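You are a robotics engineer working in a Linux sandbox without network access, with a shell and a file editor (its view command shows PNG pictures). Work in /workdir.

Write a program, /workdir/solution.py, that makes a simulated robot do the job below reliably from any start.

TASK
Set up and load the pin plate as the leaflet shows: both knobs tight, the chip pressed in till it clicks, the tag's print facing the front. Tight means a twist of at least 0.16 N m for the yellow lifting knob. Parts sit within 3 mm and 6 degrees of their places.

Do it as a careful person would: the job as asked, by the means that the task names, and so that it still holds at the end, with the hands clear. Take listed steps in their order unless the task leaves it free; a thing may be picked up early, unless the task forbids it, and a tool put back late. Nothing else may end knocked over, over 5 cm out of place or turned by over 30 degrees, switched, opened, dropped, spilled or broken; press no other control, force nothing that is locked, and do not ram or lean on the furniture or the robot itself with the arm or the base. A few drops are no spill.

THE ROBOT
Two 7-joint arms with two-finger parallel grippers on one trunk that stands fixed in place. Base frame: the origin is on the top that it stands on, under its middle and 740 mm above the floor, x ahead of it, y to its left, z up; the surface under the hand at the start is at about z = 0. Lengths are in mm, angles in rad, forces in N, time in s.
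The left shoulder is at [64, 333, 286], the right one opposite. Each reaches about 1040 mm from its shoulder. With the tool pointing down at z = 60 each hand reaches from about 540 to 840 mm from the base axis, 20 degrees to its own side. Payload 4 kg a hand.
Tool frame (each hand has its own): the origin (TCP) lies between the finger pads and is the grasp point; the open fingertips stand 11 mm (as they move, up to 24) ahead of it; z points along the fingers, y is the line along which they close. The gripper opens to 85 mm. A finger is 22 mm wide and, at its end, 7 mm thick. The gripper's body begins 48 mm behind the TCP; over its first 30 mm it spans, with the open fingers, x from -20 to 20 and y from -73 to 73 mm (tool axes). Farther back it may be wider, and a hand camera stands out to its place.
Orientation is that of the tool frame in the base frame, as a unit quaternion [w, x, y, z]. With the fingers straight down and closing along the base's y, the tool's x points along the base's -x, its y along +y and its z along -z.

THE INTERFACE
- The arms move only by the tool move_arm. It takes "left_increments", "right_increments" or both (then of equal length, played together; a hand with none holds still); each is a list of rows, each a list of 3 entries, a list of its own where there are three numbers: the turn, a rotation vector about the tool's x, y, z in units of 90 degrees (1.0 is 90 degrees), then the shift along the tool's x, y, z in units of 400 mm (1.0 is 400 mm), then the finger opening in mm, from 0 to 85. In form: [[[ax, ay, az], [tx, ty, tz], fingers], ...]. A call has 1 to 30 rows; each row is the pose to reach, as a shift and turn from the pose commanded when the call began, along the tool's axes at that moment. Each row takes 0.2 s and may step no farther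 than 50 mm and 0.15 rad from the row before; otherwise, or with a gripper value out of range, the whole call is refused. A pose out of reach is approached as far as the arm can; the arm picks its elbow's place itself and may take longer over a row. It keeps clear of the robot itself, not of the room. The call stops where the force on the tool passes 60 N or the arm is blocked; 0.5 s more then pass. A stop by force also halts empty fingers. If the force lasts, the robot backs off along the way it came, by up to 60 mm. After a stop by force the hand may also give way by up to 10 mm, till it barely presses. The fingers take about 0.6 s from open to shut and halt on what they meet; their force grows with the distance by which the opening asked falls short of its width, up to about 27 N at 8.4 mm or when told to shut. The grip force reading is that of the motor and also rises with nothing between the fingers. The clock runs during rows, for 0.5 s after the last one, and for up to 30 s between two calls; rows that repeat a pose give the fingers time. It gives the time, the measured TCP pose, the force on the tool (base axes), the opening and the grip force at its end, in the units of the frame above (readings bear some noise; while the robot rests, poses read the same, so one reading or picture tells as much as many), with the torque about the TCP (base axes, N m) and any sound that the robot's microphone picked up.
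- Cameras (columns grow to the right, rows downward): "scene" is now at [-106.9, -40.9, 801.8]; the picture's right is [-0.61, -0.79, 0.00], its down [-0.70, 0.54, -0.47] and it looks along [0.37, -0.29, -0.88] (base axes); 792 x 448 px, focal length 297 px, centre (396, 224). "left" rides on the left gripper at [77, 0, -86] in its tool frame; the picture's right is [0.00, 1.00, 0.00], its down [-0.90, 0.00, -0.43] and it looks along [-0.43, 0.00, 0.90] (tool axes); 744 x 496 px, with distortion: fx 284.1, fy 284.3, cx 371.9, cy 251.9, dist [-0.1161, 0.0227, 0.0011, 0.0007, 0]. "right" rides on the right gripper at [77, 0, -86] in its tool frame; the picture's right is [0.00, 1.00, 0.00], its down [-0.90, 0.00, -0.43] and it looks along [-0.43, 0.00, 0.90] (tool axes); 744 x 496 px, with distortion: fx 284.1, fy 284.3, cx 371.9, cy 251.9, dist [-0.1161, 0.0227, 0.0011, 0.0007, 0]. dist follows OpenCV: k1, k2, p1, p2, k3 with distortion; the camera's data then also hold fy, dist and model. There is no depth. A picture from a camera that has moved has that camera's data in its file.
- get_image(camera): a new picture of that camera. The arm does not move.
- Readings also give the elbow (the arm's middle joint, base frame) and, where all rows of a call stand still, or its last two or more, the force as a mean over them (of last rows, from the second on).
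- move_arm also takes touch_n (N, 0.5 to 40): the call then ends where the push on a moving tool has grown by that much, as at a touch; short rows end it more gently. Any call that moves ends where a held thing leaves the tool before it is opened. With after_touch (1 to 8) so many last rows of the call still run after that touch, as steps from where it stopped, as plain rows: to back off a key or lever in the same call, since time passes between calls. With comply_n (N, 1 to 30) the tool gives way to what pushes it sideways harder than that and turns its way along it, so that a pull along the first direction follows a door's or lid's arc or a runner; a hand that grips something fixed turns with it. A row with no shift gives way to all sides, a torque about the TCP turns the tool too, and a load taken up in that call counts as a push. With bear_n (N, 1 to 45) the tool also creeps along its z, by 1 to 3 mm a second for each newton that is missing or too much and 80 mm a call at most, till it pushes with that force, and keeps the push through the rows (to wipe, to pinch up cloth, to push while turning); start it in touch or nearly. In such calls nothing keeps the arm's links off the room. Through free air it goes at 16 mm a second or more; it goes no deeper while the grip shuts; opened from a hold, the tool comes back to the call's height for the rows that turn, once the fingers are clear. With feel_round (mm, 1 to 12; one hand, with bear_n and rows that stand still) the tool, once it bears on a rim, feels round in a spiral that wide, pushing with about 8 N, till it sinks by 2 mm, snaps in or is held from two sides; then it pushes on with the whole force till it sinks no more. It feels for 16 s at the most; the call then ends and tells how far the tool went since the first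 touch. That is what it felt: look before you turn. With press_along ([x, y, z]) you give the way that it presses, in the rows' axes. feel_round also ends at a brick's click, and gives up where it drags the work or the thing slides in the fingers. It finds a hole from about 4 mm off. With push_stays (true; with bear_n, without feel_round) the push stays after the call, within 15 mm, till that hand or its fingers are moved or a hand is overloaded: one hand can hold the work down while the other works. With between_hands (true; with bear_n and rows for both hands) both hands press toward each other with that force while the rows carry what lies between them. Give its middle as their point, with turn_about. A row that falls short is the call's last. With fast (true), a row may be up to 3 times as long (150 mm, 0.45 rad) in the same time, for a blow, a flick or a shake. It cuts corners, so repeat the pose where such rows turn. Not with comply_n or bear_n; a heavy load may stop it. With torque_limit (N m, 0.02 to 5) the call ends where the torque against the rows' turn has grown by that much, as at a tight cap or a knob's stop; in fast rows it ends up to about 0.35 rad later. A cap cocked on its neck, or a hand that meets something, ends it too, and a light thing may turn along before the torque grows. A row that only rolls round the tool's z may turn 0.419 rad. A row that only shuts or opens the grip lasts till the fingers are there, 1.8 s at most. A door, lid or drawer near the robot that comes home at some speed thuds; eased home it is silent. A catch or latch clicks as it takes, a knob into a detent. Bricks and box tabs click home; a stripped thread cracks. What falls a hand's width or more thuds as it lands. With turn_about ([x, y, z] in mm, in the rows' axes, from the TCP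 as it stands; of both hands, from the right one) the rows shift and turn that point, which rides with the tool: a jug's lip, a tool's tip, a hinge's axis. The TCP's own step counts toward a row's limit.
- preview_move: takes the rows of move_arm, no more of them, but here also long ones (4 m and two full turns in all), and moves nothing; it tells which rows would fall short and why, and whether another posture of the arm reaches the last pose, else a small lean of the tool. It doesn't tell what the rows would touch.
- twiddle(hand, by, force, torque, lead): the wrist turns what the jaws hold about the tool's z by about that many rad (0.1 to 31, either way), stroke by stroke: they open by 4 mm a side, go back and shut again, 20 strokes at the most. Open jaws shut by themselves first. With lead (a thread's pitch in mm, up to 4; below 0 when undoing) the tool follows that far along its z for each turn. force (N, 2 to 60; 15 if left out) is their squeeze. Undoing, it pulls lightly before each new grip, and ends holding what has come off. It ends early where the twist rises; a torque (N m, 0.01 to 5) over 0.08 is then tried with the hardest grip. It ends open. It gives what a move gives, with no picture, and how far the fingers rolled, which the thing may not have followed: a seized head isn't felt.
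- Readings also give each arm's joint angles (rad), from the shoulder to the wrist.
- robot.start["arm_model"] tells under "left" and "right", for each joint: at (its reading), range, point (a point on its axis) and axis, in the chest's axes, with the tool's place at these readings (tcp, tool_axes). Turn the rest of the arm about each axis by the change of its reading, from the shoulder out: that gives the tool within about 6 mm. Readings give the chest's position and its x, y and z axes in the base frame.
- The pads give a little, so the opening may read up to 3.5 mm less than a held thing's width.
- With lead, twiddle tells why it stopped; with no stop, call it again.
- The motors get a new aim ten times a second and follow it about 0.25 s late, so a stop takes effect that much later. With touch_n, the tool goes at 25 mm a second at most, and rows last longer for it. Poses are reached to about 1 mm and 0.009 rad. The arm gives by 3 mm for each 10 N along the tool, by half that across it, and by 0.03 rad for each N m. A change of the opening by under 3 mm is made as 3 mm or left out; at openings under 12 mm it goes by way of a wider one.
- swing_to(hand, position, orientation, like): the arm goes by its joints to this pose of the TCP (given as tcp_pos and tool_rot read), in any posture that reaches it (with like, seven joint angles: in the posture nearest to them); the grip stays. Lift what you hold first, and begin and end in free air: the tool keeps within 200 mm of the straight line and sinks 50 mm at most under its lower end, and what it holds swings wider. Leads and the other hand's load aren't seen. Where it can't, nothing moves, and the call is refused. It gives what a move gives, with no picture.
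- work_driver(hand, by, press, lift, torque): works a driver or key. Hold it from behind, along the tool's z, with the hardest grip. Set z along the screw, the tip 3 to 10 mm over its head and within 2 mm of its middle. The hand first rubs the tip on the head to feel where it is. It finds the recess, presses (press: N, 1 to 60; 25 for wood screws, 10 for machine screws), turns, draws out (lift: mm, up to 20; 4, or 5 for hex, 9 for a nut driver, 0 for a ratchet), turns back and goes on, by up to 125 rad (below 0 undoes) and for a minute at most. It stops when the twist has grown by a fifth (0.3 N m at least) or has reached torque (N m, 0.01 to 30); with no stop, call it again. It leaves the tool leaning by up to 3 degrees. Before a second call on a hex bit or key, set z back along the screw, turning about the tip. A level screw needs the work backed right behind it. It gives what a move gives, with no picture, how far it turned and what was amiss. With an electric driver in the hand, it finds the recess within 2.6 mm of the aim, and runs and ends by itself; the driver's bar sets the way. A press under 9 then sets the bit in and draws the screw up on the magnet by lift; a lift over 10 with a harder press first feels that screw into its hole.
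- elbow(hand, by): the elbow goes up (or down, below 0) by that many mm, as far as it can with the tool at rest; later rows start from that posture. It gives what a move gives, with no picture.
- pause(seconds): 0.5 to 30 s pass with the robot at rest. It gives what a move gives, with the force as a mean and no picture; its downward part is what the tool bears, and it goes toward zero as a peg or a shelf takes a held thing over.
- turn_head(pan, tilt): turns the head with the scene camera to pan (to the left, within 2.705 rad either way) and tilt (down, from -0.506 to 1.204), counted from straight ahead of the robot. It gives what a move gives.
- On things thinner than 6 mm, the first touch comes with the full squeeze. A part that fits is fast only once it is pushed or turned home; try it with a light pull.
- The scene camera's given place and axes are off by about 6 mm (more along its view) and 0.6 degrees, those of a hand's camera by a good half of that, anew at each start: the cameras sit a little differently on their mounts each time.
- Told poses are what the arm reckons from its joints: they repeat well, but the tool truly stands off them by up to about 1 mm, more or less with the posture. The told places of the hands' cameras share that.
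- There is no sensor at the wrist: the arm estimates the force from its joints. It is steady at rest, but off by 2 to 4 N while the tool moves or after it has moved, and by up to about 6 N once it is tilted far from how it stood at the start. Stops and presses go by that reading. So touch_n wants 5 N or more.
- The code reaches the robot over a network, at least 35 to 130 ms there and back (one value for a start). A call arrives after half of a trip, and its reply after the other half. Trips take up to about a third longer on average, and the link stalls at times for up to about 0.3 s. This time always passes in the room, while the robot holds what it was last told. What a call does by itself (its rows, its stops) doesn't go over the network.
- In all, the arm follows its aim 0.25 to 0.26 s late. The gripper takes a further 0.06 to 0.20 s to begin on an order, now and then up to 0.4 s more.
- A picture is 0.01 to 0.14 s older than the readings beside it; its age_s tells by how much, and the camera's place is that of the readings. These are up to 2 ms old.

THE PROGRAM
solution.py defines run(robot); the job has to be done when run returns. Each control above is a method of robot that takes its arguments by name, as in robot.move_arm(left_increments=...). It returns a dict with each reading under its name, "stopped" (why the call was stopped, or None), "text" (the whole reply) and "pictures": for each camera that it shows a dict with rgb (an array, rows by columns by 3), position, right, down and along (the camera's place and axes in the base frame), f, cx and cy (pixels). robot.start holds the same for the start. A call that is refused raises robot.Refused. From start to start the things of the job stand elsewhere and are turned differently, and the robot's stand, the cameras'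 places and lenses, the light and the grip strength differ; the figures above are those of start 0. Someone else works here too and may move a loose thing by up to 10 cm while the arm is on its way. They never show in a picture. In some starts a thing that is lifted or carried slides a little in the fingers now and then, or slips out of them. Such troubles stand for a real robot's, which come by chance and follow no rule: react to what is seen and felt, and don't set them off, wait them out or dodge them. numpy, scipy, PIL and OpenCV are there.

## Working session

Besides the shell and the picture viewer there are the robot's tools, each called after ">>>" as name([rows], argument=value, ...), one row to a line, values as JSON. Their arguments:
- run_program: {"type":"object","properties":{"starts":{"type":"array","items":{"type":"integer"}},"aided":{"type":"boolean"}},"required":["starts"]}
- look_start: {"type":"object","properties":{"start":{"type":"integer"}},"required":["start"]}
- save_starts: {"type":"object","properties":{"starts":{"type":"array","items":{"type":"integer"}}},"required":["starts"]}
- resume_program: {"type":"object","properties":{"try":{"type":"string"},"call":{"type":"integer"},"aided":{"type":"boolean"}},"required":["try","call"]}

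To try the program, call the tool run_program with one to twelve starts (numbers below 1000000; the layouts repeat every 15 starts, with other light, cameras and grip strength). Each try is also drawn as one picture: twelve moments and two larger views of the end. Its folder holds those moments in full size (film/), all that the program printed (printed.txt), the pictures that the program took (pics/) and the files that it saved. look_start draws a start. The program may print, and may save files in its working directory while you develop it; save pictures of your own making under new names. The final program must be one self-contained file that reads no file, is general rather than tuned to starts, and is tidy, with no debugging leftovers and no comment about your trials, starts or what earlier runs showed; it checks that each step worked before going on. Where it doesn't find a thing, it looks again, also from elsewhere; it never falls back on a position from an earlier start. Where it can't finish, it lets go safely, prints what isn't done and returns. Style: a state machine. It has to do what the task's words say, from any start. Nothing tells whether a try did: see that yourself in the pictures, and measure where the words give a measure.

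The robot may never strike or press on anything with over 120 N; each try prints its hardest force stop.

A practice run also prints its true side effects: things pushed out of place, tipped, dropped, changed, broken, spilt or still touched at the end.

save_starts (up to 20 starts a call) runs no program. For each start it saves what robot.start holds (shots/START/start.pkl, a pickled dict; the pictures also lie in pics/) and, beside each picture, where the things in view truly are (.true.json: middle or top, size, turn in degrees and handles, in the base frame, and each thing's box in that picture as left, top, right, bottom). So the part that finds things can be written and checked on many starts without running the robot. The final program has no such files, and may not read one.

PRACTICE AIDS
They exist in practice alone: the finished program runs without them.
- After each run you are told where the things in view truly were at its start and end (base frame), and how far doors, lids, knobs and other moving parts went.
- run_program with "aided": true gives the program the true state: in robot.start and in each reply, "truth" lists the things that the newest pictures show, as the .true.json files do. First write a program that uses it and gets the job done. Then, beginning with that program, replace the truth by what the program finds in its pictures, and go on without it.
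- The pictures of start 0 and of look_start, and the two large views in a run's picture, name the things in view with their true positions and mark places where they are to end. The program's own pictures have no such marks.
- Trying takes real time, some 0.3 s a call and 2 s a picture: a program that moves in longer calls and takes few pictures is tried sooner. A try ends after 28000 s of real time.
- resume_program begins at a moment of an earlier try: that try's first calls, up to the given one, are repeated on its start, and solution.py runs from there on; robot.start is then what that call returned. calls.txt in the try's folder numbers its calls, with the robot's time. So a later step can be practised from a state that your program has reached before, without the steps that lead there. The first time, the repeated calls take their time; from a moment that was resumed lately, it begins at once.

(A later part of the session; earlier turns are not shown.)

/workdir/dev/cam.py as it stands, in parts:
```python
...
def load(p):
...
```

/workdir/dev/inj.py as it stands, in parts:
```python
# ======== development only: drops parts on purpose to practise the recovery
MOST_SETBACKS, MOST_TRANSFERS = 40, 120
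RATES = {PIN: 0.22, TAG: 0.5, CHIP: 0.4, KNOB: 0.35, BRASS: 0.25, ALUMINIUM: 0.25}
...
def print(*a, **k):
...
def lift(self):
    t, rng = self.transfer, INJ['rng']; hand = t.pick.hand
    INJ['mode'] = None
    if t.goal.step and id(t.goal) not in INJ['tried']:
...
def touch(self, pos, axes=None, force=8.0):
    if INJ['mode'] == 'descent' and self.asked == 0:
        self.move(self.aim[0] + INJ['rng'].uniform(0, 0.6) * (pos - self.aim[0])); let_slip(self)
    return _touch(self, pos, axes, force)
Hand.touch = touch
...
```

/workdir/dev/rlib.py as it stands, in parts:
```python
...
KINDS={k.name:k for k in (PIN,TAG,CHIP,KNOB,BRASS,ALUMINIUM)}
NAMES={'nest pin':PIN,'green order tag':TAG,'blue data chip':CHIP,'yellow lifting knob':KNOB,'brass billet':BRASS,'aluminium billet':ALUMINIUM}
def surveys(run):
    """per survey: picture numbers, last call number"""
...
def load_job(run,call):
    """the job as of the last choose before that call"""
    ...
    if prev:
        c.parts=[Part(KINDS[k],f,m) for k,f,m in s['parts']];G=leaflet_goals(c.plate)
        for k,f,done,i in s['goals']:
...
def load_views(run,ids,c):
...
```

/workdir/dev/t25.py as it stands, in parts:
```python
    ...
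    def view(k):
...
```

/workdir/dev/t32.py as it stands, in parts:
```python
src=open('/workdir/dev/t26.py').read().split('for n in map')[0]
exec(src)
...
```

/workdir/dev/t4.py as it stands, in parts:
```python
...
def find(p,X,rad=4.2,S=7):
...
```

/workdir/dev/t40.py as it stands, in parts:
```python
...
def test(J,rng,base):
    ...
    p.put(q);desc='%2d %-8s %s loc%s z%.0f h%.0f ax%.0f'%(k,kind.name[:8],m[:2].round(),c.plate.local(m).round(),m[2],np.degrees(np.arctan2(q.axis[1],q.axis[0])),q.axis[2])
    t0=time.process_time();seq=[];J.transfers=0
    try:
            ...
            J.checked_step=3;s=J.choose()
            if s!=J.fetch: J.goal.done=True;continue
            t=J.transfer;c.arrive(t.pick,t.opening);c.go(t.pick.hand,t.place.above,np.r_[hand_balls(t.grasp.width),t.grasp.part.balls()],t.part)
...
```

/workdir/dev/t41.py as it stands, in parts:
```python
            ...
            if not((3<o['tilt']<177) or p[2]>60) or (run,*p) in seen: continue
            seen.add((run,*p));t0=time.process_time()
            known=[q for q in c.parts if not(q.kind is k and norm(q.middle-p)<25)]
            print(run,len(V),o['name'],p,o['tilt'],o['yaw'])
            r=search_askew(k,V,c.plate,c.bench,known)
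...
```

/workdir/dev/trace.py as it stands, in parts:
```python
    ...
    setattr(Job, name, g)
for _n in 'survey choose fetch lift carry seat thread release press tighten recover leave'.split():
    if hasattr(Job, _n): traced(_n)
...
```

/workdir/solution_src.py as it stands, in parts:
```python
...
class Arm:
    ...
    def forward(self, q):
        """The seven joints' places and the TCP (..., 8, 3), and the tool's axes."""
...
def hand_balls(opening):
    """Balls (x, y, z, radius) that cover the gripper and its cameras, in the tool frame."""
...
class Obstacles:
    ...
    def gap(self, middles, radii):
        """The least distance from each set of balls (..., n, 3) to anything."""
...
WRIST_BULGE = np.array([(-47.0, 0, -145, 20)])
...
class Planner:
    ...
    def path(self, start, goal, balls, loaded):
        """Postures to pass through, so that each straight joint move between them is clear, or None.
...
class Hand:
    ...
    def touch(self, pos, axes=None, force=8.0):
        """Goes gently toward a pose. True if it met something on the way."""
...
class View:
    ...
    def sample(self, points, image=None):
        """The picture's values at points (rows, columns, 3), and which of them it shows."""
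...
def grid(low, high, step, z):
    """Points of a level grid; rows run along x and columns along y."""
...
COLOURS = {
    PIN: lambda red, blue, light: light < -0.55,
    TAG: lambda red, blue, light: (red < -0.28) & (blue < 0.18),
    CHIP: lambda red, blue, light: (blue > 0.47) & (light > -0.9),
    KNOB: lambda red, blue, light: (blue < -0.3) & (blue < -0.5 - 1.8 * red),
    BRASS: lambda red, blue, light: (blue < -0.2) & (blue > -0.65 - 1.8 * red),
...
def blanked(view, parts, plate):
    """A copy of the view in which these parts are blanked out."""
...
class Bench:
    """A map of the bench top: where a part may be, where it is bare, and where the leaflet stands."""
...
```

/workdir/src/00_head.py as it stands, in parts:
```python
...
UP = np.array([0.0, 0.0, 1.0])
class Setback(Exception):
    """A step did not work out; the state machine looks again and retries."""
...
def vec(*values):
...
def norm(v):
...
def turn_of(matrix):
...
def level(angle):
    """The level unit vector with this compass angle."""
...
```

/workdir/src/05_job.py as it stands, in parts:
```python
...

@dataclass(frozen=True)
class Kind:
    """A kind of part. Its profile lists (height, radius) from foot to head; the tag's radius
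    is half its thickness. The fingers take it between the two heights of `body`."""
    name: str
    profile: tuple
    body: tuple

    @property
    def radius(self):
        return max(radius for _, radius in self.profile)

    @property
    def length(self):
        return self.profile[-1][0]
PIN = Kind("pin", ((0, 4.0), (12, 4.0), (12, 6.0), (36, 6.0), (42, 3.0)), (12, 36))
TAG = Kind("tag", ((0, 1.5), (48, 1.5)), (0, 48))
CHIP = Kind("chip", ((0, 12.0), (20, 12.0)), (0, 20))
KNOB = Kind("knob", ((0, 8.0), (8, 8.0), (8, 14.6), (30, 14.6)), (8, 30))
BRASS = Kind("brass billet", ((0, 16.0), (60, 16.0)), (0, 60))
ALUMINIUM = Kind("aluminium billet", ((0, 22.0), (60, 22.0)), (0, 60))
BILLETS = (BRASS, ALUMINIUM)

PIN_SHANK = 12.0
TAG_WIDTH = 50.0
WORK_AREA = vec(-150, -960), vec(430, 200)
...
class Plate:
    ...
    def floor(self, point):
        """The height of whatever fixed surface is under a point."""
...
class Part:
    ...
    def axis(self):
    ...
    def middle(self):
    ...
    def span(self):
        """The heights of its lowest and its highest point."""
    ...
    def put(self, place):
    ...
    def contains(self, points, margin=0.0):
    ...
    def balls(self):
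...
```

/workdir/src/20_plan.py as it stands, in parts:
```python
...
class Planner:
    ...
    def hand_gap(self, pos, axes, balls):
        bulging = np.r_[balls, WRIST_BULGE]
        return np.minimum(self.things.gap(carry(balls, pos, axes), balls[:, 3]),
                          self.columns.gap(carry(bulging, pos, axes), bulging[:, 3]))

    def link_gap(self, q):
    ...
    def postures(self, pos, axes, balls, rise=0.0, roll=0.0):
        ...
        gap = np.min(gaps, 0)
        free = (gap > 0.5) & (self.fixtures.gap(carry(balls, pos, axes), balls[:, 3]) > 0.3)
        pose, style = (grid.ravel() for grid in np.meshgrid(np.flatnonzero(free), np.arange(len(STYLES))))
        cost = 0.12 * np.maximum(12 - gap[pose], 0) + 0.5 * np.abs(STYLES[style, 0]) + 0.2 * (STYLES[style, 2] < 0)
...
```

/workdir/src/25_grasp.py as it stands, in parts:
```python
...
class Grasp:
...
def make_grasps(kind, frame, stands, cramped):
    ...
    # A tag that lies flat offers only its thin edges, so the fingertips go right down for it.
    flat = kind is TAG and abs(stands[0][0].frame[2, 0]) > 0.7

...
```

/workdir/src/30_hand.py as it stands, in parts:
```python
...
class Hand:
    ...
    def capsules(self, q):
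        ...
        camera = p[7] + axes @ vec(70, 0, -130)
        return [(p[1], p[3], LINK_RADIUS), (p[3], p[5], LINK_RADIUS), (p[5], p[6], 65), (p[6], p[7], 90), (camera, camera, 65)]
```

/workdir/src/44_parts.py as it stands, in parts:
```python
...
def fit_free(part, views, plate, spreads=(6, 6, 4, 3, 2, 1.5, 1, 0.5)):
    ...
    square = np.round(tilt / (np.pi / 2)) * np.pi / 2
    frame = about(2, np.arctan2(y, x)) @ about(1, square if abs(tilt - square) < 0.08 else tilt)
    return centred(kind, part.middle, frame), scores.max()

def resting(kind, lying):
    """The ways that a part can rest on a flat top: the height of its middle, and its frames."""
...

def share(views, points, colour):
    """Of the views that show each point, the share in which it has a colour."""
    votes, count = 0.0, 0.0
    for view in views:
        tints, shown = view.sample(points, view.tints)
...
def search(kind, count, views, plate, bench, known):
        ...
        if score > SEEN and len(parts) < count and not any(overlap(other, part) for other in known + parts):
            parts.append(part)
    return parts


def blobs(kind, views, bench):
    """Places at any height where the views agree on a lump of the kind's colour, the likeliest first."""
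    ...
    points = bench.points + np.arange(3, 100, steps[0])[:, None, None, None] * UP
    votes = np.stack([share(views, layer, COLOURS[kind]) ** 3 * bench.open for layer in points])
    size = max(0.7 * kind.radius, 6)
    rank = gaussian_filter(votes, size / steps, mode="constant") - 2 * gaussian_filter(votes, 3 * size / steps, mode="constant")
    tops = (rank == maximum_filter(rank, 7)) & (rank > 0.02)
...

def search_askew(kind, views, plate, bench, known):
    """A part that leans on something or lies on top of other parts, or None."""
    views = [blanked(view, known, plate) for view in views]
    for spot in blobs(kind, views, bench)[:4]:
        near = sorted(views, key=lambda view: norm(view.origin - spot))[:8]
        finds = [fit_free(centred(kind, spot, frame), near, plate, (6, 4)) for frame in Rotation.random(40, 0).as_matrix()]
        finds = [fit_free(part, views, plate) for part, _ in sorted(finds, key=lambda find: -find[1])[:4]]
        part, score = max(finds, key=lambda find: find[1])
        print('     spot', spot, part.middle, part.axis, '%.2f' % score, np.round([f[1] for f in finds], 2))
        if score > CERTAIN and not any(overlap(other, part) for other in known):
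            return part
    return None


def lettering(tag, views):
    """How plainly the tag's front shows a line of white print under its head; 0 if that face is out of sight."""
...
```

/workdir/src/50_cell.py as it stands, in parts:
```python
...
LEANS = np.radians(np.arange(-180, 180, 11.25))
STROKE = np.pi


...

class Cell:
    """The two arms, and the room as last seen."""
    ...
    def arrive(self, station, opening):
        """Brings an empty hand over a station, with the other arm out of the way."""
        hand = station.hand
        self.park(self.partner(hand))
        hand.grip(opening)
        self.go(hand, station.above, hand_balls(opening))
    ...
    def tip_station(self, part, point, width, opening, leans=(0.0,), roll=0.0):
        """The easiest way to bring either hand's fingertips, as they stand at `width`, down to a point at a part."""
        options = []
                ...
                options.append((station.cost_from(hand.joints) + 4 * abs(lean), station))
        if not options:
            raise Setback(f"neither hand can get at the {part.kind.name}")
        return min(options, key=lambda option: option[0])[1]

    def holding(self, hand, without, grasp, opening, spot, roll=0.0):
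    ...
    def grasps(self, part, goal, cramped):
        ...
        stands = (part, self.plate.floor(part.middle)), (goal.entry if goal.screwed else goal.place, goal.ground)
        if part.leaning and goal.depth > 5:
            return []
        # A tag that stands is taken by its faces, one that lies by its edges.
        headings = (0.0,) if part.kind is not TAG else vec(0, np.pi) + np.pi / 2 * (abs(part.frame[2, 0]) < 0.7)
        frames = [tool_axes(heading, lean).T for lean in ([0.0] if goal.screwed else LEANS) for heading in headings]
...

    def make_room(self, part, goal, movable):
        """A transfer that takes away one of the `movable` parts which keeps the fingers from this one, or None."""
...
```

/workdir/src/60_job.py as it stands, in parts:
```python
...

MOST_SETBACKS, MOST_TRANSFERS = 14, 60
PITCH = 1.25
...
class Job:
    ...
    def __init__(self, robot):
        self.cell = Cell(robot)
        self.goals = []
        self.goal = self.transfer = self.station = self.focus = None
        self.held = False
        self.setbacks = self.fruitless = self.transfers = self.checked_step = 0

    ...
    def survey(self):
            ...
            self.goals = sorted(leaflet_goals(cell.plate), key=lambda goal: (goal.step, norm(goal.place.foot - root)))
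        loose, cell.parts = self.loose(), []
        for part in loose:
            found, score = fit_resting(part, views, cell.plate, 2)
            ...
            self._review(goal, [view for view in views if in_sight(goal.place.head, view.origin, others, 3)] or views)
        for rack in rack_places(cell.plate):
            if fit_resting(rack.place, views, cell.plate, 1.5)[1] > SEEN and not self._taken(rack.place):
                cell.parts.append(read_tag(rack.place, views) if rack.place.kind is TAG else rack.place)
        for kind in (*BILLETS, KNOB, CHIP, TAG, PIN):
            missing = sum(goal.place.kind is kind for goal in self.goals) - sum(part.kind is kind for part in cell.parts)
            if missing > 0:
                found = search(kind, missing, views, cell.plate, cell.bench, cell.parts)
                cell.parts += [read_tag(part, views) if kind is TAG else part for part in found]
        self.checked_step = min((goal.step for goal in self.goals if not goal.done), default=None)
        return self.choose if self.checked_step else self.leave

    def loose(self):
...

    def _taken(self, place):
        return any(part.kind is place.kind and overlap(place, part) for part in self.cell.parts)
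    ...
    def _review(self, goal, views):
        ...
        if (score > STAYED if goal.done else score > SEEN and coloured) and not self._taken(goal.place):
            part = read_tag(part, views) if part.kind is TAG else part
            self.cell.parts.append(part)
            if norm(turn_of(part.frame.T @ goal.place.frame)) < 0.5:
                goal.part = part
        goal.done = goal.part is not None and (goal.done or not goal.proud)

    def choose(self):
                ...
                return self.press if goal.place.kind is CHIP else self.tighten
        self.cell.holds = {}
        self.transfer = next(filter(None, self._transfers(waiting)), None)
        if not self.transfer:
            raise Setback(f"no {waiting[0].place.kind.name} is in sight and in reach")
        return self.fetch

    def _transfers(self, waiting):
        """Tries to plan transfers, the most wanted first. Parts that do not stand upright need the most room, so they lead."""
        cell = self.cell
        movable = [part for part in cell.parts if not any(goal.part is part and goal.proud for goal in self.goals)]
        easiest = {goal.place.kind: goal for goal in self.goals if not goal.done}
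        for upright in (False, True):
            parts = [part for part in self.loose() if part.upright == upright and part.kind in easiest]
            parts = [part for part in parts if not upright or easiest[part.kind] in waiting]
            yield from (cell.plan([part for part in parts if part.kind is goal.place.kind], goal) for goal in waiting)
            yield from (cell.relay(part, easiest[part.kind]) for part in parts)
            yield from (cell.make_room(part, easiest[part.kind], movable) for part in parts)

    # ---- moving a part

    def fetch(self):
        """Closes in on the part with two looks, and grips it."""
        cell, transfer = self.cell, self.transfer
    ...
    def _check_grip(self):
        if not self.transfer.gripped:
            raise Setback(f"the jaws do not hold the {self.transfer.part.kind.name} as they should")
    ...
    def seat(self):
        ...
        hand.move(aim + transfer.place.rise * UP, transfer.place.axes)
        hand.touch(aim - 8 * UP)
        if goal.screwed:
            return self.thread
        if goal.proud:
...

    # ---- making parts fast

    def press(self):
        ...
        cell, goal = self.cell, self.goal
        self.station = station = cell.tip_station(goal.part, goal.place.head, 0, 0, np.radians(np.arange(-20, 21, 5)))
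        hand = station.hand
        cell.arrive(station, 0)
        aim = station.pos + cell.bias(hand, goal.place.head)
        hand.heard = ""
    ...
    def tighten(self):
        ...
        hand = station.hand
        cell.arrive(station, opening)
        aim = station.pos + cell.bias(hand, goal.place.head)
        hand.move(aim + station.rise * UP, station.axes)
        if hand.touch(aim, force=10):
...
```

```bash
cd /workdir && cat > dev/t42.py <<'EOF'
exec(open('/workdir/dev/rlib.py').read())
import os
if not os.path.exists('/tmp/vol.pkl'):
  seen=set();D=[]
  for run in ['022_start%d'%n for n in (60,61,62,63,64,68)]:
    for ids,call in surveys(run):
        J=load_job(run,call+1);c=J.cell
        if not c.parts: continue
        V,T=load_views(run,ids,c)
        for o in T:
            k=NAMES[o['name']];p=vec(*o['centre'])
            if not((3<o['tilt']<177) or p[2]>60) or (run,*p) in seen: continue
            seen.add((run,*p))
            if k not in(PIN,ALUMINIUM): continue
            known=[q for q in c.parts if not(q.kind is k and norm(q.middle-p)<12 and not q.upright)]
            W=[blanked(v,known,c.plate) for v in V]
            P=c.bench.points+np.arange(3,100,5)[:,None,None,None]*UP
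            vo=np.zeros(P.shape[:3],np.uint8);co=vo.copy()
            for i,L in enumerate(P):
                for v in W:
                    t,sh=v.sample(L,v.tints);vo[i]+=sh&COLOURS[k](*np.moveaxis(t,-1,0));co[i]+=sh
            D.append((run,k.name,p,vo,co,c.bench.open,c.plate.floor(c.bench.points)))
  pickle.dump(D,open('/tmp/vol.pkl','wb'))
D=pickle.load(open('/tmp/vol.pkl','rb'))
P=grid(*WORK_AREA,2.,0.)+np.arange(3,100,5)[:,None,None,None]*UP
for run,kn,p,vo,co,op,fl in D:
    k=KINDS[kn];out=[]
    for add,pw,sz,sur in ((0,3,6,2),(2,3,4,1),(3,2,4,1),(3,3,4,2),(5,2,4,1),(5,2,3,1)):
        votes=((vo/np.maximum(co+add,2))**pw*op*(P[...,2]>fl)).astype(np.float32);size=max(0.7*k.radius,sz);st=vec(5,2,2)
        rank=gaussian_filter(votes,size/st,mode='constant')-sur*gaussian_filter(votes,3*size/st,mode='constant')
        tops=(rank==maximum_filter(rank,7))&(rank>0.005);o=np.argsort(-rank[tops]);B=P[tops][o];R=rank[tops][o]
        i=np.flatnonzero(norm(B-p)<k.length/2)
        out.append('%3d %.2f d%2.0f'%(i[0],R[i[0]],norm(B[i[0]]-p)) if len(i) else '     -      ')
    i,j,l=int((p[2]-3)/5+.5),int((p[0]+150)/2),int((p[1]+960)/2)
    print(run[-2:],kn[:3],'%d/%d'%(vo[i,j,l],co[i,j,l]),' | '.join(out))
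EOF
OPENBLAS_NUM_THREADS=1 timeout 570 python3 dev/t42.py
```

```text
60 pin 7/8   7 0.34 d 6 |   0 0.30 d10 |   0 0.31 d 9 |   0 0.18 d10 |   0 0.22 d 9 |   0 0.22 d 9
60 pin 8/9  31 0.25 d 6 |  15 0.21 d 9 |   5 0.24 d 9 |   1 0.10 d12 |   1 0.18 d 9 |   1 0.18 d 9
60 pin 12/12   3 0.38 d 8 |   0 0.36 d10 |   0 0.38 d10 |   0 0.23 d12 |   0 0.30 d12 |   0 0.30 d12
61 pin 8/10   3 0.37 d 9 |   0 0.34 d11 |   0 0.35 d11 |   0 0.21 d11 |   0 0.26 d11 |   0 0.26 d11
61 pin 9/10  10 0.29 d 5 |   1 0.30 d 9 |   1 0.33 d 9 |   1 0.20 d12 |   1 0.25 d 9 |   1 0.25 d 9
62 pin 8/8   5 0.37 d 6 |   0 0.31 d 8 |   0 0.32 d 8 |   0 0.18 d10 |   0 0.23 d 8 |   0 0.23 d 8
62 pin 8/8   0 0.48 d 9 |   0 0.32 d12 |   0 0.32 d 9 |   0 0.14 d12 |   0 0.23 d 9 |   0 0.23 d 9
62 pin 8/11  19 0.24 d11 |   2 0.23 d12 |   0 0.27 d13 |   1 0.13 d15 |   0 0.21 d13 |   0 0.21 d13
62 pin 8/11  44 0.20 d 4 |  29 0.19 d 7 |  10 0.24 d 8 |   2 0.10 d 9 |   3 0.18 d 8 |   3 0.18 d 8
62 pin 17/17   9 0.31 d 5 |   0 0.36 d10 |   0 0.37 d10 |   0 0.21 d10 |   0 0.31 d10 |   0 0.31 d10
62 pin 8/9  14 0.30 d 1 |   4 0.26 d 1 |   1 0.29 d 1 |   1 0.15 d 1 |   1 0.21 d 1 |   1 0.21 d 1
62 alu 15/15   1 0.38 d23 |   0 0.37 d22 |   0 0.38 d22 |   0 0.21 d22 |   0 0.30 d20 |   0 0.30 d20
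63 pin 12/16   5 0.34 d 3 |   0 0.36 d 5 |   0 0.38 d 5 |   0 0.22 d11 |   0 0.31 d 5 |   0 0.31 d 5
63 pin 8/15  14 0.27 d 6 |   0 0.29 d 8 |   0 0.33 d 8 |   0 0.19 d 8 |   0 0.27 d 8 |   0 0.27 d 8
63 pin 9/9   4 0.38 d10 |   0 0.31 d 5 |   0 0.32 d 5 |   0 0.18 d 5 |   0 0.24 d 1 |   0 0.24 d 1
64 pin 9/12  62 0.17 d 4 |  44 0.17 d 8 |  23 0.22 d 8 |   2 0.09 d12 |  11 0.17 d12 |  11 0.17 d12
64 pin 8/13  56 0.14 d 7 |  15 0.15 d11 |   8 0.20 d11 |   4 0.09 d11 |   2 0.16 d11 |   2 0.16 d11
68 pin 10/10  19 0.26 d 7 |   6 0.25 d10 |   2 0.28 d10 |   1 0.15 d12 |   1 0.21 d10 |   1 0.21 d10
68 pin 9/12  39 0.21 d 4 |  13 0.22 d 5 |   7 0.26 d 5 |   1 0.14 d 5 |   4 0.21 d 5 |   4 0.21 d 5
```

```bash
cd /workdir && python3 - <<'EOF'
s=open('src/44_parts.py').read()
s=s.replace('''def share(views, points, colour):
    """Of the views that show each point, the share in which it has a colour."""
    votes, count = 0.0, 0.0
''','''def share(views, points, colour, doubt=0.0):
    """Of the views that show each point, and `doubt` more, the share in which it has a colour."""
    votes, count = 0.0, doubt
''')
s=s.replace('''def blobs(kind, views, bench):''','''def blobs(kind, views, plate, bench):''')
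s=s.replace('''    votes = np.stack([share(views, layer, COLOURS[kind]) ** 3 * bench.open for layer in points])
    size = max(0.7 * kind.radius, 6)
''','''    votes = np.stack([share(views, layer, COLOURS[kind], 3) ** 3 for layer in points])
    votes *= bench.open & (points[..., 2] > plate.floor(bench.points))
    size = max(0.7 * kind.radius, 4)
''')
s=s.replace("blobs(kind, views, bench)[:4]","blobs(kind, views, plate, bench)[:6]")
s=s.replace("near, plate, (6, 4)) for frame in Rotation.random(40, 0)","near, plate, (8, 6, 4)) for frame in Rotation.random(60, 0)")
open('src/44_parts.py','w').write(s)
s=open('dev/t41.py').read()
s=s.replace("norm(q.middle-p)<25)","norm(q.middle-p)<12 and(k is not PIN or not q.upright))")
s=s.replace("            seen.add((run,*p));","            if k is not PIN and k is not ALUMINIUM: continue\n            seen.add((run,*p));")
s=s.replace("            print(run,len(V)","            known=[q for q in known if q.kind is not k or min(norm(q.middle-t['centre']) for t in T)<4 or k is PIN and q.foot[2]>6]\n            print(run,len(V)")
open('dev/t41.py','w').write(s)
EOF
export OPENBLAS_NUM_THREADS=1; (timeout 570 python3 dev/t41.py 022_start64 022_start63 022_start61 022_start68 > /tmp/a0.txt 2>&1 &  timeout 570 python3 dev/t41.py 022_start60 022_start62 > /tmp/a1.txt 2>&1; wait); cat /tmp/a0.txt /tmp/a1.txt | awk '!/spot/ || $(NF-4)>0.3' | cut -c1-130
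```

```text
022_start64 13 nest pin [ 198. -475.   26.] 90 33.0
     spot [ 266.   -264.     22.56] [ 266.7  -258.57   13.91] [-0.73 -0.69  0.  ] 0.44 [0.35 0.42 0.21 0.44]
   -> 227.4 [-0.73 -0.69  0.  ] 6s
022_start64 13 nest pin [ 254. -473.   26.] 90 20.0
     spot [ 264.   -264.     22.56] [ 263.02 -263.4    14.08] [0.82 0.58 0.  ] 0.34 [0.34 0.28 0.32 0.3 ]
     spot [ 338.   -706.      7.56] [ 338.97 -698.18   11.12] [ 0.01 -0.75 -0.67] 0.31 [0.31 0.29 0.28 0.21]
     spot [ 248.   -464.     27.56] [ 253.58 -472.72   25.98] [-0.35  0.94  0.  ] 0.47 [0.47 0.47 0.47 0.47]
   -> 0.5 [-0.35  0.94  0.  ] 14s
022_start63 16 nest pin [ 248. -366.   26.] 90 33.0
     spot [ 252.   -376.     27.61] [ 247.47 -366.68   26.29] [ 0.53 -0.85  0.  ] 0.46 [0.46 0.46 0.46 0.36]
   -> 0.9 [ 0.53 -0.85  0.  ] 7s
022_start63 15 nest pin [ 263. -372.   26.] 90 92.0
     spot [ 256.   -374.     27.61] [ 262.87 -372.69   26.03] [1.   0.03 0.  ] 0.44 [0.44 0.44 0.44 0.44]
   -> 0.7 [1.   0.03 0.  ] 6s
022_start63 13 nest pin [ 269. -676.   22.] 90 112.0
     spot [ 264.   -678.     22.61] [ 267.99 -676.31   21.89] [-0.93 -0.36  0.  ] 0.46 [0.46 0.46 0.45 0.46]
   -> 1.1 [-0.93 -0.36  0.  ] 5s
022_start61 13 nest pin [ 177. -640.    6.] 90 78.0
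     spot [ 166.   -638.      7.92] [ 175.76 -640.65    5.41] [-0.98  0.2   0.  ] 0.45 [0.45 0.45 0.35 0.35]
   -> 1.5 [-0.98  0.2   0.  ] 6s
022_start61 13 nest pin [ 342. -439.    6.] 90 31.0
     spot [ 266.   -314.     22.92] [ 267.27 -315.07   14.82] [-0.36  0.93  0.  ] 0.32 [0.32 0.21 0.22 0.16]
     spot [ 346.   -450.      7.92] [ 341.62 -439.66    6.8 ] [ 0.52 -0.85  0.  ] 0.47 [0.47 0.47 0.47 0.47]
   -> 1.1 [ 0.52 -0.85  0.  ] 8s
022_start68 13 nest pin [ 138. -589.   26.] 90 59.0
     spot [ 266.   -362.     22.48] [ 266.58 -364.05   14.07] [-0.17  0.99  0.  ] 0.42 [0.39 0.42 0.4  0.29]
     spot [ 128.   -582.     27.48] [ 139.71 -570.27   -1.02] [-0.03 -0.21 -0.98] 0.69 [0.67 0.69 0.38 0.39]
   -> 32.9 [-0.03 -0.21 -0.98] 8s
022_start68 13 nest pin [ 249. -593.   26.] 90 159.0
     spot [ 268.   -362.     22.48] [ 264.92 -363.78   13.91] [0.47 0.88 0.  ] 0.48 [0.48 0.29 0.33 0.33]
   -> 230.1 [0.47 0.88 0.  ] 5s
022_start60 9 nest pin [ 223. -569.    6.] 90 -41.0
     spot [ 216.  -576.     7.7] [ 223.11 -568.31    5.9 ] [-0.65 -0.76  0.  ] 0.37 [0.31 0.37 0.37 0.37]
     spot [ 264.  -264.    22.7] [ 266.33 -263.96   13.47] [0.12 0.99 0.  ] 0.49 [0.49 0.28 0.3  0.21]
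   -> 308.2 [0.12 0.99 0.  ] 8s
022_start60 10 nest pin [ 159. -366.   26.] 90 50.0
     spot [ 266.  -264.    27.7] [ 263.81 -248.04    9.74] [-0.1   0.59 -0.8 ] 0.25 [0.16 0.25 0.21 0.1 ]
     spot [ 150.  -358.    27.7] [ 160.43 -365.21   25.84] [ 0.77 -0.64  0.  ] 0.41 [0.41 0.41 0.41 0.41]
     spot [ 168.  -374.    27.7] [ 160.31 -365.16   25.71] [ 0.77 -0.64  0.  ] 0.41 [0.41 0.41 0.41 0.24]
   -> None None 17s
022_start60 15 nest pin [ 236. -328.   26.] 90 -80.0
     spot [ 224.  -330.    27.7] [ 236.33 -326.69   26.2 ] [-0.99 -0.16  0.  ] 0.40 [0.4  0.4  0.4  0.34]
     spot [ 264.  -264.    27.7] [ 265.57 -258.26   14.64] [ 0.63 -0.78  0.  ] 0.42 [0.42 0.31 0.18 0.2 ]
     spot [ 326.  -328.     7.7] [ 331.57 -325.11  -12.4 ] [-0.31 -0.06  0.95] 0.24 [0.24 0.16 0.22 0.2 ]
   -> None None 18s
022_start62 9 nest pin [ 207. -594.    6.] 90 5.0
     spot [ 208.   -604.      7.72] [ 207.8  -593.41    5.64] [-0.07  1.    0.  ] 0.49 [0.49 0.49 0.49 0.49]
   -> 1.1 [-0.07  1.    0.  ] 5s
022_start62 9 nest pin [ 276. -569.    6.] 90 -145.0
     spot [ 272.   -558.      7.72] [ 276.75 -569.43    5.28] [-0.56  0.83  0.  ] 0.35 [0.35 0.35 0.31 0.26]
     spot [ 280.   -570.      7.72] [ 276.8  -569.51    5.28] [-0.56  0.83  0.  ] 0.35 [0.35 0.35 0.35 0.35]
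     spot [ 266.   -266.     27.72] [ 266.81 -258.67   15.  ] [ 0.29 -0.96  0.  ] 0.38 [0.38 0.24 0.25 0.24]
   -> None None 17s
022_start62 13 nest pin [ 132. -486.   26.] 89 175.0
     spot [ 264.   -264.     22.72] [ 269.7  -264.28   15.21] [-0.84  0.54 -0.09] 0.31 [0.31 0.25 0.19 0.28]
     spot [ 136.   -472.     27.72] [ 133.73 -470.05    0.79] [-0.34 -0.15 -0.93] 0.51 [0.51 0.42 0.42 0.38]
   -> 29.9 [-0.34 -0.15 -0.93] 8s
022_start62 11 nest pin [ 148. -447.   26.] 90 132.0
     spot [ 266.   -264.     22.72] [ 268.48 -264.79   14.5 ] [-0.31  0.95  0.  ] 0.40 [0.4  0.26 0.32 0.26]
     spot [ 142.   -454.     27.72] [ 148.7  -447.23   25.61] [0.75 0.66 0.  ] 0.44 [0.44 0.44 0.44 0.44]
   -> 0.8 [0.75 0.66 0.  ] 12s
022_start62 17 nest pin [ 289. -259.   26.] 90 -149.0
     spot [ 292.   -268.     27.72] [ 289.37 -258.97   25.72] [ 0.48 -0.88  0.  ] 0.48 [0.47 0.47 0.47 0.48]
   -> 0.5 [ 0.48 -0.88  0.  ] 8s
022_start62 13 nest pin [ 228. -668.   22.] 90 91.0
     spot [ 290.   -558.      7.72] [ 309.33 -562.     -0.39] [-0.84 -0.04  0.54] 0.17 [0.17 0.12 0.17 0.1 ]
     spot [ 228.   -668.     22.72] [ 229.61 -668.51   22.49] [1.   0.03 0.  ] 0.44 [0.44 0.44 0.44 0.44]
   -> 1.8 [1.   0.03 0.  ] 9s
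022_start62 17 aluminium billet [ 177. -189.   22.] 90 90.0
     spot [ 188.   -174.     32.72] [ 177.14 -189.15   21.13] [-1.   -0.01  0.  ] 0.52 [0.52 0.52 0.52 0.52]
   -> 0.9 [-1.   -0.01  0.  ] 7s
```

```bash
cd /workdir && python3 - <<'EOF'
s=open('src/44_parts.py').read()
a=s.index('def search_askew');b=s.index('def lettering')
s=s[:a]+'''def search_askew(kind, views, plate, bench, known):
    """A part that leans on something or lies on top of other parts: a list of one, or of none."""
    views, finds = [blanked(view, known, plate) for view in views], []
    for spot in blobs(kind, views, plate, bench)[:6]:
        near = sorted(views, key=lambda view: norm(view.origin - spot))[:8]
        rough = [fit_free(centred(kind, spot, frame), near, plate, (8, 6, 4)) for frame in Rotation.random(60, 0).as_matrix()]
        fine = [fit_free(part, views, plate) for part, _ in sorted(rough, key=lambda find: -find[1])[:4]]
        finds += [(part, score) for part, score in fine
                  if score > SEEN and above_floor(part, plate) and not any(overlap(other, part) for other in known)]
        if any(score > CERTAIN for _, score in finds):
            break
    return [part for part, _ in sorted(finds, key=lambda find: -find[1])[:1]]


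'''+s[b:]
s=s.replace("abs(tilt - square) < 0.08","abs(tilt - square) < 4 / kind.length")
s=s.replace('''def resting(kind, lying):''','''def above_floor(part, plate):
    return part.middle[2] > plate.floor(part.middle) + part.kind.radius - 2.5


def second_look(part, score, views, plate):
    """The part as it was fitted or, where that suits the views clearly better, askew."""
    if score > 0.5:
        return part
    askew, better = fit_free(part, views, plate)
    plausible = norm(askew.middle - part.middle) < 0.35 * part.kind.length and above_floor(askew, plate)
    return askew if askew.leaning and plausible and better > max(score + 0.1, CERTAIN) else part


def resting(kind, lying):''')
s=s.replace("            parts.append(part)\n    return parts","            parts.append(second_look(part, score, views, plate))\n    return parts")
open('src/44_parts.py','w').write(s)

s=open('src/60_job.py').read()
a=s.index('        for rack in rack_places(cell.plate):');b=s.index('        self.checked_step = min(')
s=s[:a]+'''        for rack in rack_places(cell.plate):
            score = fit_resting(rack.place, views, cell.plate, 1.5)[1]
            if score > SEEN and not self._taken(rack.place):
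                self._note([second_look(rack.place, score, views, cell.plate)], views)
        for kind in KINDS:
            if self._missing(kind) > 0:
                self._note(search(kind, self._missing(kind), views, cell.plate, cell.bench, cell.parts), views)
        for kind in KINDS:
            if self._missing(kind) > 0 and self.fruitless:
                self._note(search_askew(kind, views, cell.plate, cell.bench, cell.parts), views)
'''+s[b:]
s=s.replace('''    def _taken(self, place):''','''    def _missing(self, kind):
        return sum(goal.place.kind is kind for goal in self.goals) - sum(part.kind is kind for part in self.cell.parts)

    def _note(self, parts, views):
        self.cell.parts += [read_tag(part, views) if part.kind is TAG else part for part in parts]

    def _taken(self, place):''')
s=s.replace('''            part = read_tag(part, views) if part.kind is TAG else part
            self.cell.parts.append(part)
            if norm(turn_of(part.frame.T @ goal.place.frame)) < 0.5:
                goal.part = part
''','''            self._note([second_look(part, score, views, self.cell.plate)], views)
            part = self.cell.parts[-1]
            if not part.leaning and norm(turn_of(part.frame.T @ goal.place.frame)) < 0.5:
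                goal.part = part
''')
s=s.replace('''        hand.touch(aim - 8 * UP)
''','''        hand.touch(aim - 8 * UP)
        self._check_grip()
''')
open('src/60_job.py','w').write(s)
s=open('src/05_job.py').read()
s=s.replace("BILLETS = (BRASS, ALUMINIUM)\n","BILLETS = (BRASS, ALUMINIUM)\nKINDS = (*BILLETS, KNOB, CHIP, TAG, PIN)\n")
open('src/05_job.py','w').write(s)
s=open('src/50_cell.py').read()
s=s.replace("        if part.leaning and goal.depth > 5:","        if part.leaning and part.kind is not TAG and goal.depth > 5:")
open('src/50_cell.py','w').write(s)
EOF
sed -i 's/^KINDS = {k.name.*/BYNAME = {k.name: k for k in KINDS}/; s/Part(KINDS\[k\]/Part(BYNAME[k]/' dev/trace.py; sed -i 's/^KINDS={k.name.*/BYNAME={k.name:k for k in KINDS}/; s/Part(KINDS\[k\]/Part(BYNAME[k]/' dev/rlib.py
cat > dev/t43.py <<'EOF'
exec(open('/workdir/dev/rlib.py').read())
# replays every survey of a run offline and compares with the truth
for run in sys.argv[1:]:
    for n,(ids,call) in enumerate(surveys(run)):
        J=load_job(run,call);c=J.cell
        V,T=load_views(run,ids,c)
        if not V: continue
        c.look_around=lambda s,f:V;J.fruitless=1;t0=time.process_time()
        c.bench=Bench(V,c.plate,[np.zeros(3),c.hands['right'].arm.root])
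        J.survey();msg=[]
        for o in T:
            k=NAMES[o['name']];d=min([norm(p.middle-o['centre']) for p in c.parts if p.kind is k]+[99])
            if d>3.5: msg.append('MISS %s %s t%d d%.0f'%(k.name,o['centre'],o['tilt'],d))
        for p in c.parts:
            if p.leaning: msg.append('lean %s %s %s %s'%(p.kind.name,p.middle.round(),p.axis,[o['tilt'] for o in T if norm(p.middle-o['centre'])<8]))
        print(run[-2:],n,len(V),'parts',len(c.parts),'%.0fs'%(time.process_time()-t0),*msg,flush=True)
EOF
export OPENBLAS_NUM_THREADS=1; (timeout 1500 python3 dev/t43.py 022_start64 022_start63 022_start61 > /tmp/a0.txt 2>&1 &  timeout 1500 python3 dev/t43.py 022_start62 022_start68 022_start60 > /tmp/a1.txt 2>&1 &) 
cat > dev/t44.py <<'EOF'
exec(open('/workdir/dev/rlib.py').read())
J=load_job('022_start62',897);c=J.cell;h=c.hands['left']
P=c.planner(h,None,c.parking['right'])
for q in ([1.34,0.96,0.04,0.84,-0.23,1.28,-1.78],[1.35,0.96,0.04,0.84,-0.23,1.28,-1.79]):
    q=vec(*q);p,a=h.arm.forward(q);B=np.r_[hand_balls(32),WRIST_BULGE]
    M=carry(B,p[7],a);g=P.columns.gap(M[:,None],B[:,3:4]);print(p[7],'col',g.min(),B[g.argmin()],M[g.argmin()])
    g=P.things.gap(M[:,None],B[:,3:4]);print('things',g.min(),B[g.argmin()])
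    M,r=h.arm.balls(q);print(P.columns.gap(M[:,None],r[:,None]),P.things.gap(M[:,None],r[:,None]),p[4:7],a)
print(c.hands['right'].arm.forward(c.parking['right'])[0])
EOF
python3 dev/t44.py; grep "FETCH brass" runs/022_start62/log.txt
```

```text
[ 166.18 -336.66  152.19] col 11.590548206836502 [ -47.    0. -145.   20.] [ 149.89 -343.25  303.6 ]
things 15.063004367199525 [ -47.    0. -145.   20.]
[  9.35  72.43 135.52 198.62 261.72 296.78 252.31 206.31 167.   137.59 121.85  96.06  65.92  41.73] [152.14 153.49 135.03 128.68 135.46 146.8  171.76 152.15 107.19  72.98  56.29  55.65  47.5   39.9 ] [[ 190.45 -202.13  479.48]
 [ 216.91 -301.89  455.52]
 [ 189.4  -320.74  291.48]] [[ 0.85  0.5  -0.16]
 [ 0.49 -0.87 -0.11]
 [-0.2   0.02 -0.98]]
[ 159.51 -337.69  152.19] col 5.495801476836746 [ -47.    0. -145.   20.] [ 143.39 -344.53  303.61]
things 8.73474796378602 [ -47.    0. -145.   20.]
[  9.35  72.43 135.52 198.62 261.72 295.46 250.55 203.99 164.01 133.86 117.45  91.13  60.36  35.53] [152.14 152.21 133.14 126.18 132.45 143.56 168.29 149.22 103.19  67.66  49.81  49.12  40.92  33.31] [[ 185.12 -203.41  479.48]
 [ 210.58 -303.43  455.52]
 [ 182.88 -322.    291.48]] [[ 0.85  0.5  -0.16]
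 [ 0.49 -0.87 -0.11]
 [-0.2   0.01 -0.98]]
[[  60.   -330.    157.5 ]
 [  54.71 -331.    285.8 ]
 [  54.52 -362.99  493.91]
 [  66.82 -392.41  701.91]
 [ 112.79 -592.07  663.2 ]
 [ 133.2  -694.1   643.5 ]
 [ 133.37 -694.14  476.  ]
 [ 133.37 -694.17  334.  ]]
FETCH brass billet [ 110.9 -203.6   29.7]->[ 154.8 -338.1   49.7] left c2.8 open44 pick(l-11 h0) place(l-11 h30) foot[10. -0. 57.]
FETCH brass billet [ 355.7 -297.4   29.7]->[ 154.8 -338.1   49.7] left c2.8 open44 pick(l-22 h45) place(l-22 h0) foot[20. -0. 55.]
FETCH brass billet [  48.9 -773.9   29.7]->[ 246.9 -442.    49.7] right c2.3 open44 pick(l-11 h-120) place(l-11 h-60) foot[10. -0. 57.]
```

```bash
cd /workdir && python3 - <<'EOF'
s=open('src/05_job.py').read()
s=s.replace('''    @property
    def leaning(self):''','''    @property
    def lying(self):
        return abs(self.frame[2, 0]) > 0.7 if self.kind is TAG else not self.on_end

    @property
    def leaning(self):''')
open('src/05_job.py','w').write(s)
s=open('src/25_grasp.py').read()
s=s.replace("abs(stands[0][0].frame[2, 0]) > 0.7","stands[0][0].lying")
open('src/25_grasp.py','w').write(s)
s=open('src/30_hand.py').read()
s=s.replace("return [(p[1], p[3], LINK_RADIUS), (p[3]","return [(p[1], p[3], 70), (p[3]")
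open('src/30_hand.py','w').write(s)
s=open('src/20_plan.py').read()
s=s.replace('''        bulging = np.r_[balls, WRIST_BULGE]
        return np.minimum(self.things.gap(carry(balls, pos, axes), balls[:, 3]),
                          self.columns.gap(carry(bulging, pos, axes), bulging[:, 3]))
''','''        balls = np.r_[balls, WRIST_BULGE]
        middles = carry(balls, pos, axes)
        return np.minimum(self.things.gap(middles, balls[:, 3]), self.columns.gap(middles, balls[:, 3]))

    def fits(self, pos, axes, balls):
        """Whether the hand touches nothing at these poses."""
        return (self.hand_gap(pos, axes, balls) > 0.5) & (self.fixtures.gap(carry(balls, pos, axes), balls[:, 3]) > 0.3)

    def solid(self, points):
        return np.min([each.gap(points[..., None, :], 0.0) for each in (self.columns, self.fixtures, self.things)], 0) < 0
''')
s=s.replace("        free = (gap > 0.5) & (self.fixtures.gap(carry(balls, pos, axes), balls[:, 3]) > 0.3)\n","        free = (gap > 0.5) & self.fits(pos, axes, balls)\n")
open('src/20_plan.py','w').write(s)
s=open('src/50_cell.py').read()
s=s.replace("(abs(part.frame[2, 0]) < 0.7)","(not part.lying)")
s=s.replace('''class Cell:''','''@dataclass
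class Drag:
    """A way to drag a part along, with the shut fingertips on top of it."""
    part: Part
    station: Station
    shift: np.ndarray


class Cell:''')
s=s.replace('''        if not options:
            raise Setback(f"neither hand can get at the {part.kind.name}")
        return min(options, key=lambda option: option[0])[1]
''','''        return min(options, key=lambda option: option[0], default=(0, None))[1]
''')
s=s.replace('''"""The easiest way to bring either hand's fingertips, as they stand at `width`, down to a point at a part."""''','''"""The easiest way to bring either hand's fingertips, as they stand at `width`, down to a point at a part, or None."""''')
s=s.replace('''        """Brings an empty hand over a station, with the other arm out of the way."""
''','''        """Brings an empty hand over a station, with the other arm out of the way."""
        if not station:
            raise Setback("neither hand can get there")
''')
s=s.replace('''    def make_room(self''','''    def drag(self, part):
        """The drag that leaves a lying part with the most room around it, or None."""
        station = part.lying and self.tip_station(part, vec(*part.middle[:2], part.span[1]), 0, 0, TIP_LEANS)
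        if not station:
            return None
        planner, floor = self.planner(station.hand, part), self.plate.floor(part.middle)
        cloud = grid(part.middle - 56, part.middle + 56, 2.0, part.middle[2]).reshape(-1, 3)
        sunk = cloud * (1, 1, 0) + (floor + min(part.kind.radius, 5)) * UP
        body, around = sunk[part.contains(cloud, -1.0)], sunk[part.contains(cloud, 18)]
        shares = np.linspace(0, 1, 13)[:, None]
        best, least = None, planner.solid(around).mean() - 0.01
        for length, way in itertools.product((14, 28, 42, 56, 80), level(HEADINGS)):
            # A round part rolls, and so follows only half of what the fingers do across it.
            shift = length * way
            across = (shift - part.axis * (part.axis @ shift)) * (1, 1, 0) * (part.kind is not TAG)
            moved, end = shift - across / 2, part.middle + shift
            inside = (end > CARRY_SPACE[0]).all() and (end < CARRY_SPACE[1]).all() and self.plate.floor(end) == floor
            crowd = planner.solid(around + moved).mean() + 0.0003 * length
            if norm(across) < 15 and inside and crowd < least:
                touching = planner.solid(body + (shares * moved)[:, None]).sum(-1)
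                if touching.max() <= touching[0] and planner.fits(station.pos + shares * shift, station.axes, hand_balls(0)).all():
                    best, least = Drag(part, station, shift), crowd
        return best

    def make_room(self''')
s=s.replace("STROKE = np.pi\n","TIP_LEANS = np.radians(np.arange(-20, 21, 5))\nSTROKE = np.pi\n")
open('src/50_cell.py','w').write(s)

s=open('src/60_job.py').read()
a=s.index('        self.cell.holds = {}\n        self.transfer = next');b=s.index('    # ---- moving a part')
s=s[:a]+'''        self.cell.holds = {}
        self.move = next(filter(None, self._moves(waiting)), None)
        if not self.move:
            raise Setback(f"no {waiting[0].place.kind.name} is in sight and in reach")
        return self.fetch if isinstance(self.move, Transfer) else self.drag

    def _moves(self, waiting):
        """Tries to plan transfers and drags, the most wanted first. Parts that do not stand upright
        need the most room, so they lead. One that nothing helps has to wait for the next survey."""
        cell = self.cell
        movable = [part for part in cell.parts if not any(goal.part is part and goal.proud for goal in self.goals)]
        easiest = {goal.place.kind: goal for goal in self.goals if not goal.done}
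        for upright in (False, True):
            parts = [part for part in self.loose() if part.upright == upright and part.kind in easiest and part not in self.stuck]
            parts = [part for part in parts if not upright or easiest[part.kind] in waiting]
            yield from (cell.plan([part for part in parts if part.kind is goal.place.kind], goal) for goal in waiting)
            yield from (cell.relay(part, easiest[part.kind]) for part in parts)
            yield from (cell.drag(part) for part in parts if self.drags < MOST_DRAGS)
            yield from (cell.make_room(part, easiest[part.kind], movable) for part in parts)
            self.stuck += parts

'''+s[b:]
s=s.replace("self.transfer =","self.move =").replace("self.transfer.","self.move.").replace("self.transfer,","self.move,").replace("self.transfer\n","self.move\n")
s=s.replace("self.transfers","self.moves").replace("MOST_SETBACKS, MOST_TRANSFERS = 14, 60","MOST_SETBACKS, MOST_MOVES, MOST_DRAGS = 20, 70, 8").replace("MOST_TRANSFERS","MOST_MOVES")
s=s.replace("self.moves = self.checked_step","self.moves = self.drags = self.checked_step").replace("        self.goals = []\n","        self.goals, self.stuck = [], []\n")
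s=s.replace("        loose, cell.parts = self.loose(), []\n","        loose, cell.parts, self.stuck = self.loose(), [], []\n")
s=s.replace('''    # ---- making parts fast
''','''    def drag(self):
        """Drags a part that the jaws cannot get around into the open."""
        cell, drag = self.cell, self.move
        self.station, hand = drag.station, drag.station.hand
        self.drags += 1
        cell.arrive(drag.station, 0)
        aim = drag.station.pos + cell.bias(hand, drag.part.middle)
        hand.move(aim + drag.station.rise * UP, drag.station.axes)
        if not hand.touch(vec(*aim[:2], aim[2] - drag.part.span[1] + drag.part.middle[2]), force=6):
            raise Setback(f"the {drag.part.kind.name} is not where it was")
        hand.move(hand.aim[0] - 2 * UP)
        hand.move(hand.aim[0] + drag.shift, step=4)
        self.focus, self.station = hand.pos, None
        self._rise(hand, drag.station)
        return self.survey

    # ---- making parts fast
''')
s=s.replace('''0, 0, np.radians(np.arange(-20, 21, 5)))
        hand = station.hand
        cell.arrive(station, 0)
''','''0, 0, TIP_LEANS)
        cell.arrive(station, 0)
        hand = station.hand
''')
s=s.replace('''        hand = station.hand
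        cell.arrive(station, opening)
''','''        cell.arrive(station, opening)
        hand = station.hand
''')
open('src/60_job.py','w').write(s)
import glob,re
for f in ['dev/trace.py','dev/inj.py','dev/t26.py','dev/t40.py']:
    s=open(f).read()
    s=re.sub(r'\b(self|J)\.transfer\b',r'\1.move',s).replace('J.transfers','J.moves').replace('MOST_TRANSFERS','MOST_MOVES').replace("release press tighten","release drag press tighten")
    if 't40' in f: s=s.replace("            if s!=J.fetch:","""            if s==J.drag:
                d=J.move;J.drags+=1;ac=(d.shift-p.axis*(p.axis@d.shift))*(p.kind is not TAG);p.put(p.moved(d.shift-ac/2));seq.append('drag %s'%d.shift.round());continue
            if s!=J.fetch:""").replace("seq=[];","seq=[];J.stuck=[];J.drags=0;")
    open(f,'w').write(s)
EOF
grep -n "self.transfer" src/60_job.py; sleep 400; cat /tmp/a0.txt /tmp/a1.txt | cut -c1-200
```

```text
64 0 9 parts 20 3s
64 1 13 parts 20 23s
64 2 13 parts 20 21s
64 3 9 parts 20 3s
64 4 13 parts 20 4s lean tag [ 170. -654.   32.] [ 0.02 -0.25  0.97] [15]
64 5 17 parts 20 6s lean tag [ 132. -508.   37.] [-0.   -0.31  0.95] [18]
64 6 9 parts 20 2s lean tag [ 132. -508.   37.] [-0.01 -0.31  0.95] [18]
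64 7 9 parts 20 2s lean tag [ 131. -508.   37.] [ 0.02 -0.32  0.95] [18]
64 8 13 parts 20 3s lean tag [ 132. -508.   37.] [ 0.01 -0.32  0.95] [18]
64 9 13 parts 20 7s lean tag [ 131. -509.   36.] [ 0.05 -0.3   0.95] [18]
64 10 13 parts 20 10s lean tag [ 132. -508.   37.] [-0.01 -0.31  0.95] [18]
64 11 13 parts 20 2s lean tag [ 132. -508.   37.] [-0.   -0.32  0.95] [18]
64 12 13 parts 20 3s lean tag [ 132. -508.   37.] [ 0.   -0.31  0.95] [18]
64 13 13 parts 20 2s lean tag [ 132. -508.   37.] [-0.   -0.31  0.95] [18]
64 14 9 parts 20 2s lean tag [ 132. -508.   37.] [ 0.01 -0.31  0.95] [18]
63 0 9 parts 20 5s
63 1 13 parts 20 6s
63 2 16 parts 20 15s
63 3 15 parts 20 36s
63 4 13 parts 20 16s lean knob [   9. -199.   15.] [ 0.14 -0.06  0.99] []
63 5 9 parts 20 4s
63 6 13 parts 20 4s lean tag [ 131. -514.   36.] [ 0.   -0.27  0.96] [16]
63 7 9 parts 20 3s lean tag [ 131. -514.   36.] [ 0.01 -0.28  0.96] []
63 8 17 parts 20 4s lean tag [ 130. -514.   36.] [ 0.01 -0.28  0.96] [16]
63 9 13 parts 20 3s lean tag [ 131. -515.   36.] [-0.01 -0.27  0.96] [16]
63 10 13 parts 20 3s lean tag [ 131. -515.   36.] [ 0.01 -0.26  0.96] [16]
63 11 13 parts 20 11s MISS tag [132.0, -514.0, 37.0] t16 d22 lean tag [ 127. -526.   19.] [ 1.    0.02 -0.06] []
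63 12 13 parts 20 10s lean tag [ 131. -515.   37.] [ 0.   -0.27  0.96] [16]
63 13 13 parts 20 10s lean tag [ 131. -515.   36.] [-0.   -0.28  0.96] [16]
63 14 13 parts 20 10s lean tag [ 130. -516.   36.] [ 0.02 -0.27  0.96] [16]
63 15 13 parts 20 3s lean tag [ 131. -515.   36.] [ 0.   -0.28  0.96] [16]
63 16 9 parts 20 2s lean tag [ 130. -515.   36.] [ 0.03 -0.26  0.97] []
61 0 9 parts 20 4s
61 1 17 parts 20 7s
61 2 13 parts 20 28s
61 3 13 parts 20 30s
61 4 9 parts 20 3s
61 5 17 parts 20 10s lean brass billet [  42. -412.   29.] [ 0.06 -0.02  1.  ] [0]
61 6 13 parts 20 6s
61 7 9 parts 20 3s
61 8 9 parts 20 2s
62 0 9 parts 20 12s
62 1 9 parts 20 25s
62 2 13 parts 20 50s
62 3 11 parts 20 18s
62 4 17 parts 20 18s
62 5 13 parts 20 18s
62 6 9 parts 20 5s
62 7 9 parts 20 3s
62 8 17 parts 20 10s
62 9 9 parts 20 2s
68 0 9 parts 20 3s
68 1 13 parts 20 8s MISS knob [7.0, -745.0, 15.0] t0 d4
68 2 13 parts 20 30s
68 3 13 parts 20 15s
68 4 9 parts 20 3s
68 5 15 parts 20 6s
68 6 13 parts 20 24s
68 7 9 parts 20 15s
68 8 9 parts 20 16s
68 9 9 parts 20 16s lean knob [ 108. -706.   74.] [0.07 0.13 0.99] [0]
68 10 9 parts 20 15s lean knob [ 109. -705.   75.] [0.06 0.13 0.99] []
68 11 9 parts 20 15s
68 12 9 parts 19 16s
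68 13 9 parts 20 15s lean knob [ 108. -706.   74.] [0.1  0.11 0.99] [0]
60 0 9 parts 20 3s
60 1 9 parts 20 22s
60 2 10 parts 20 40s
```

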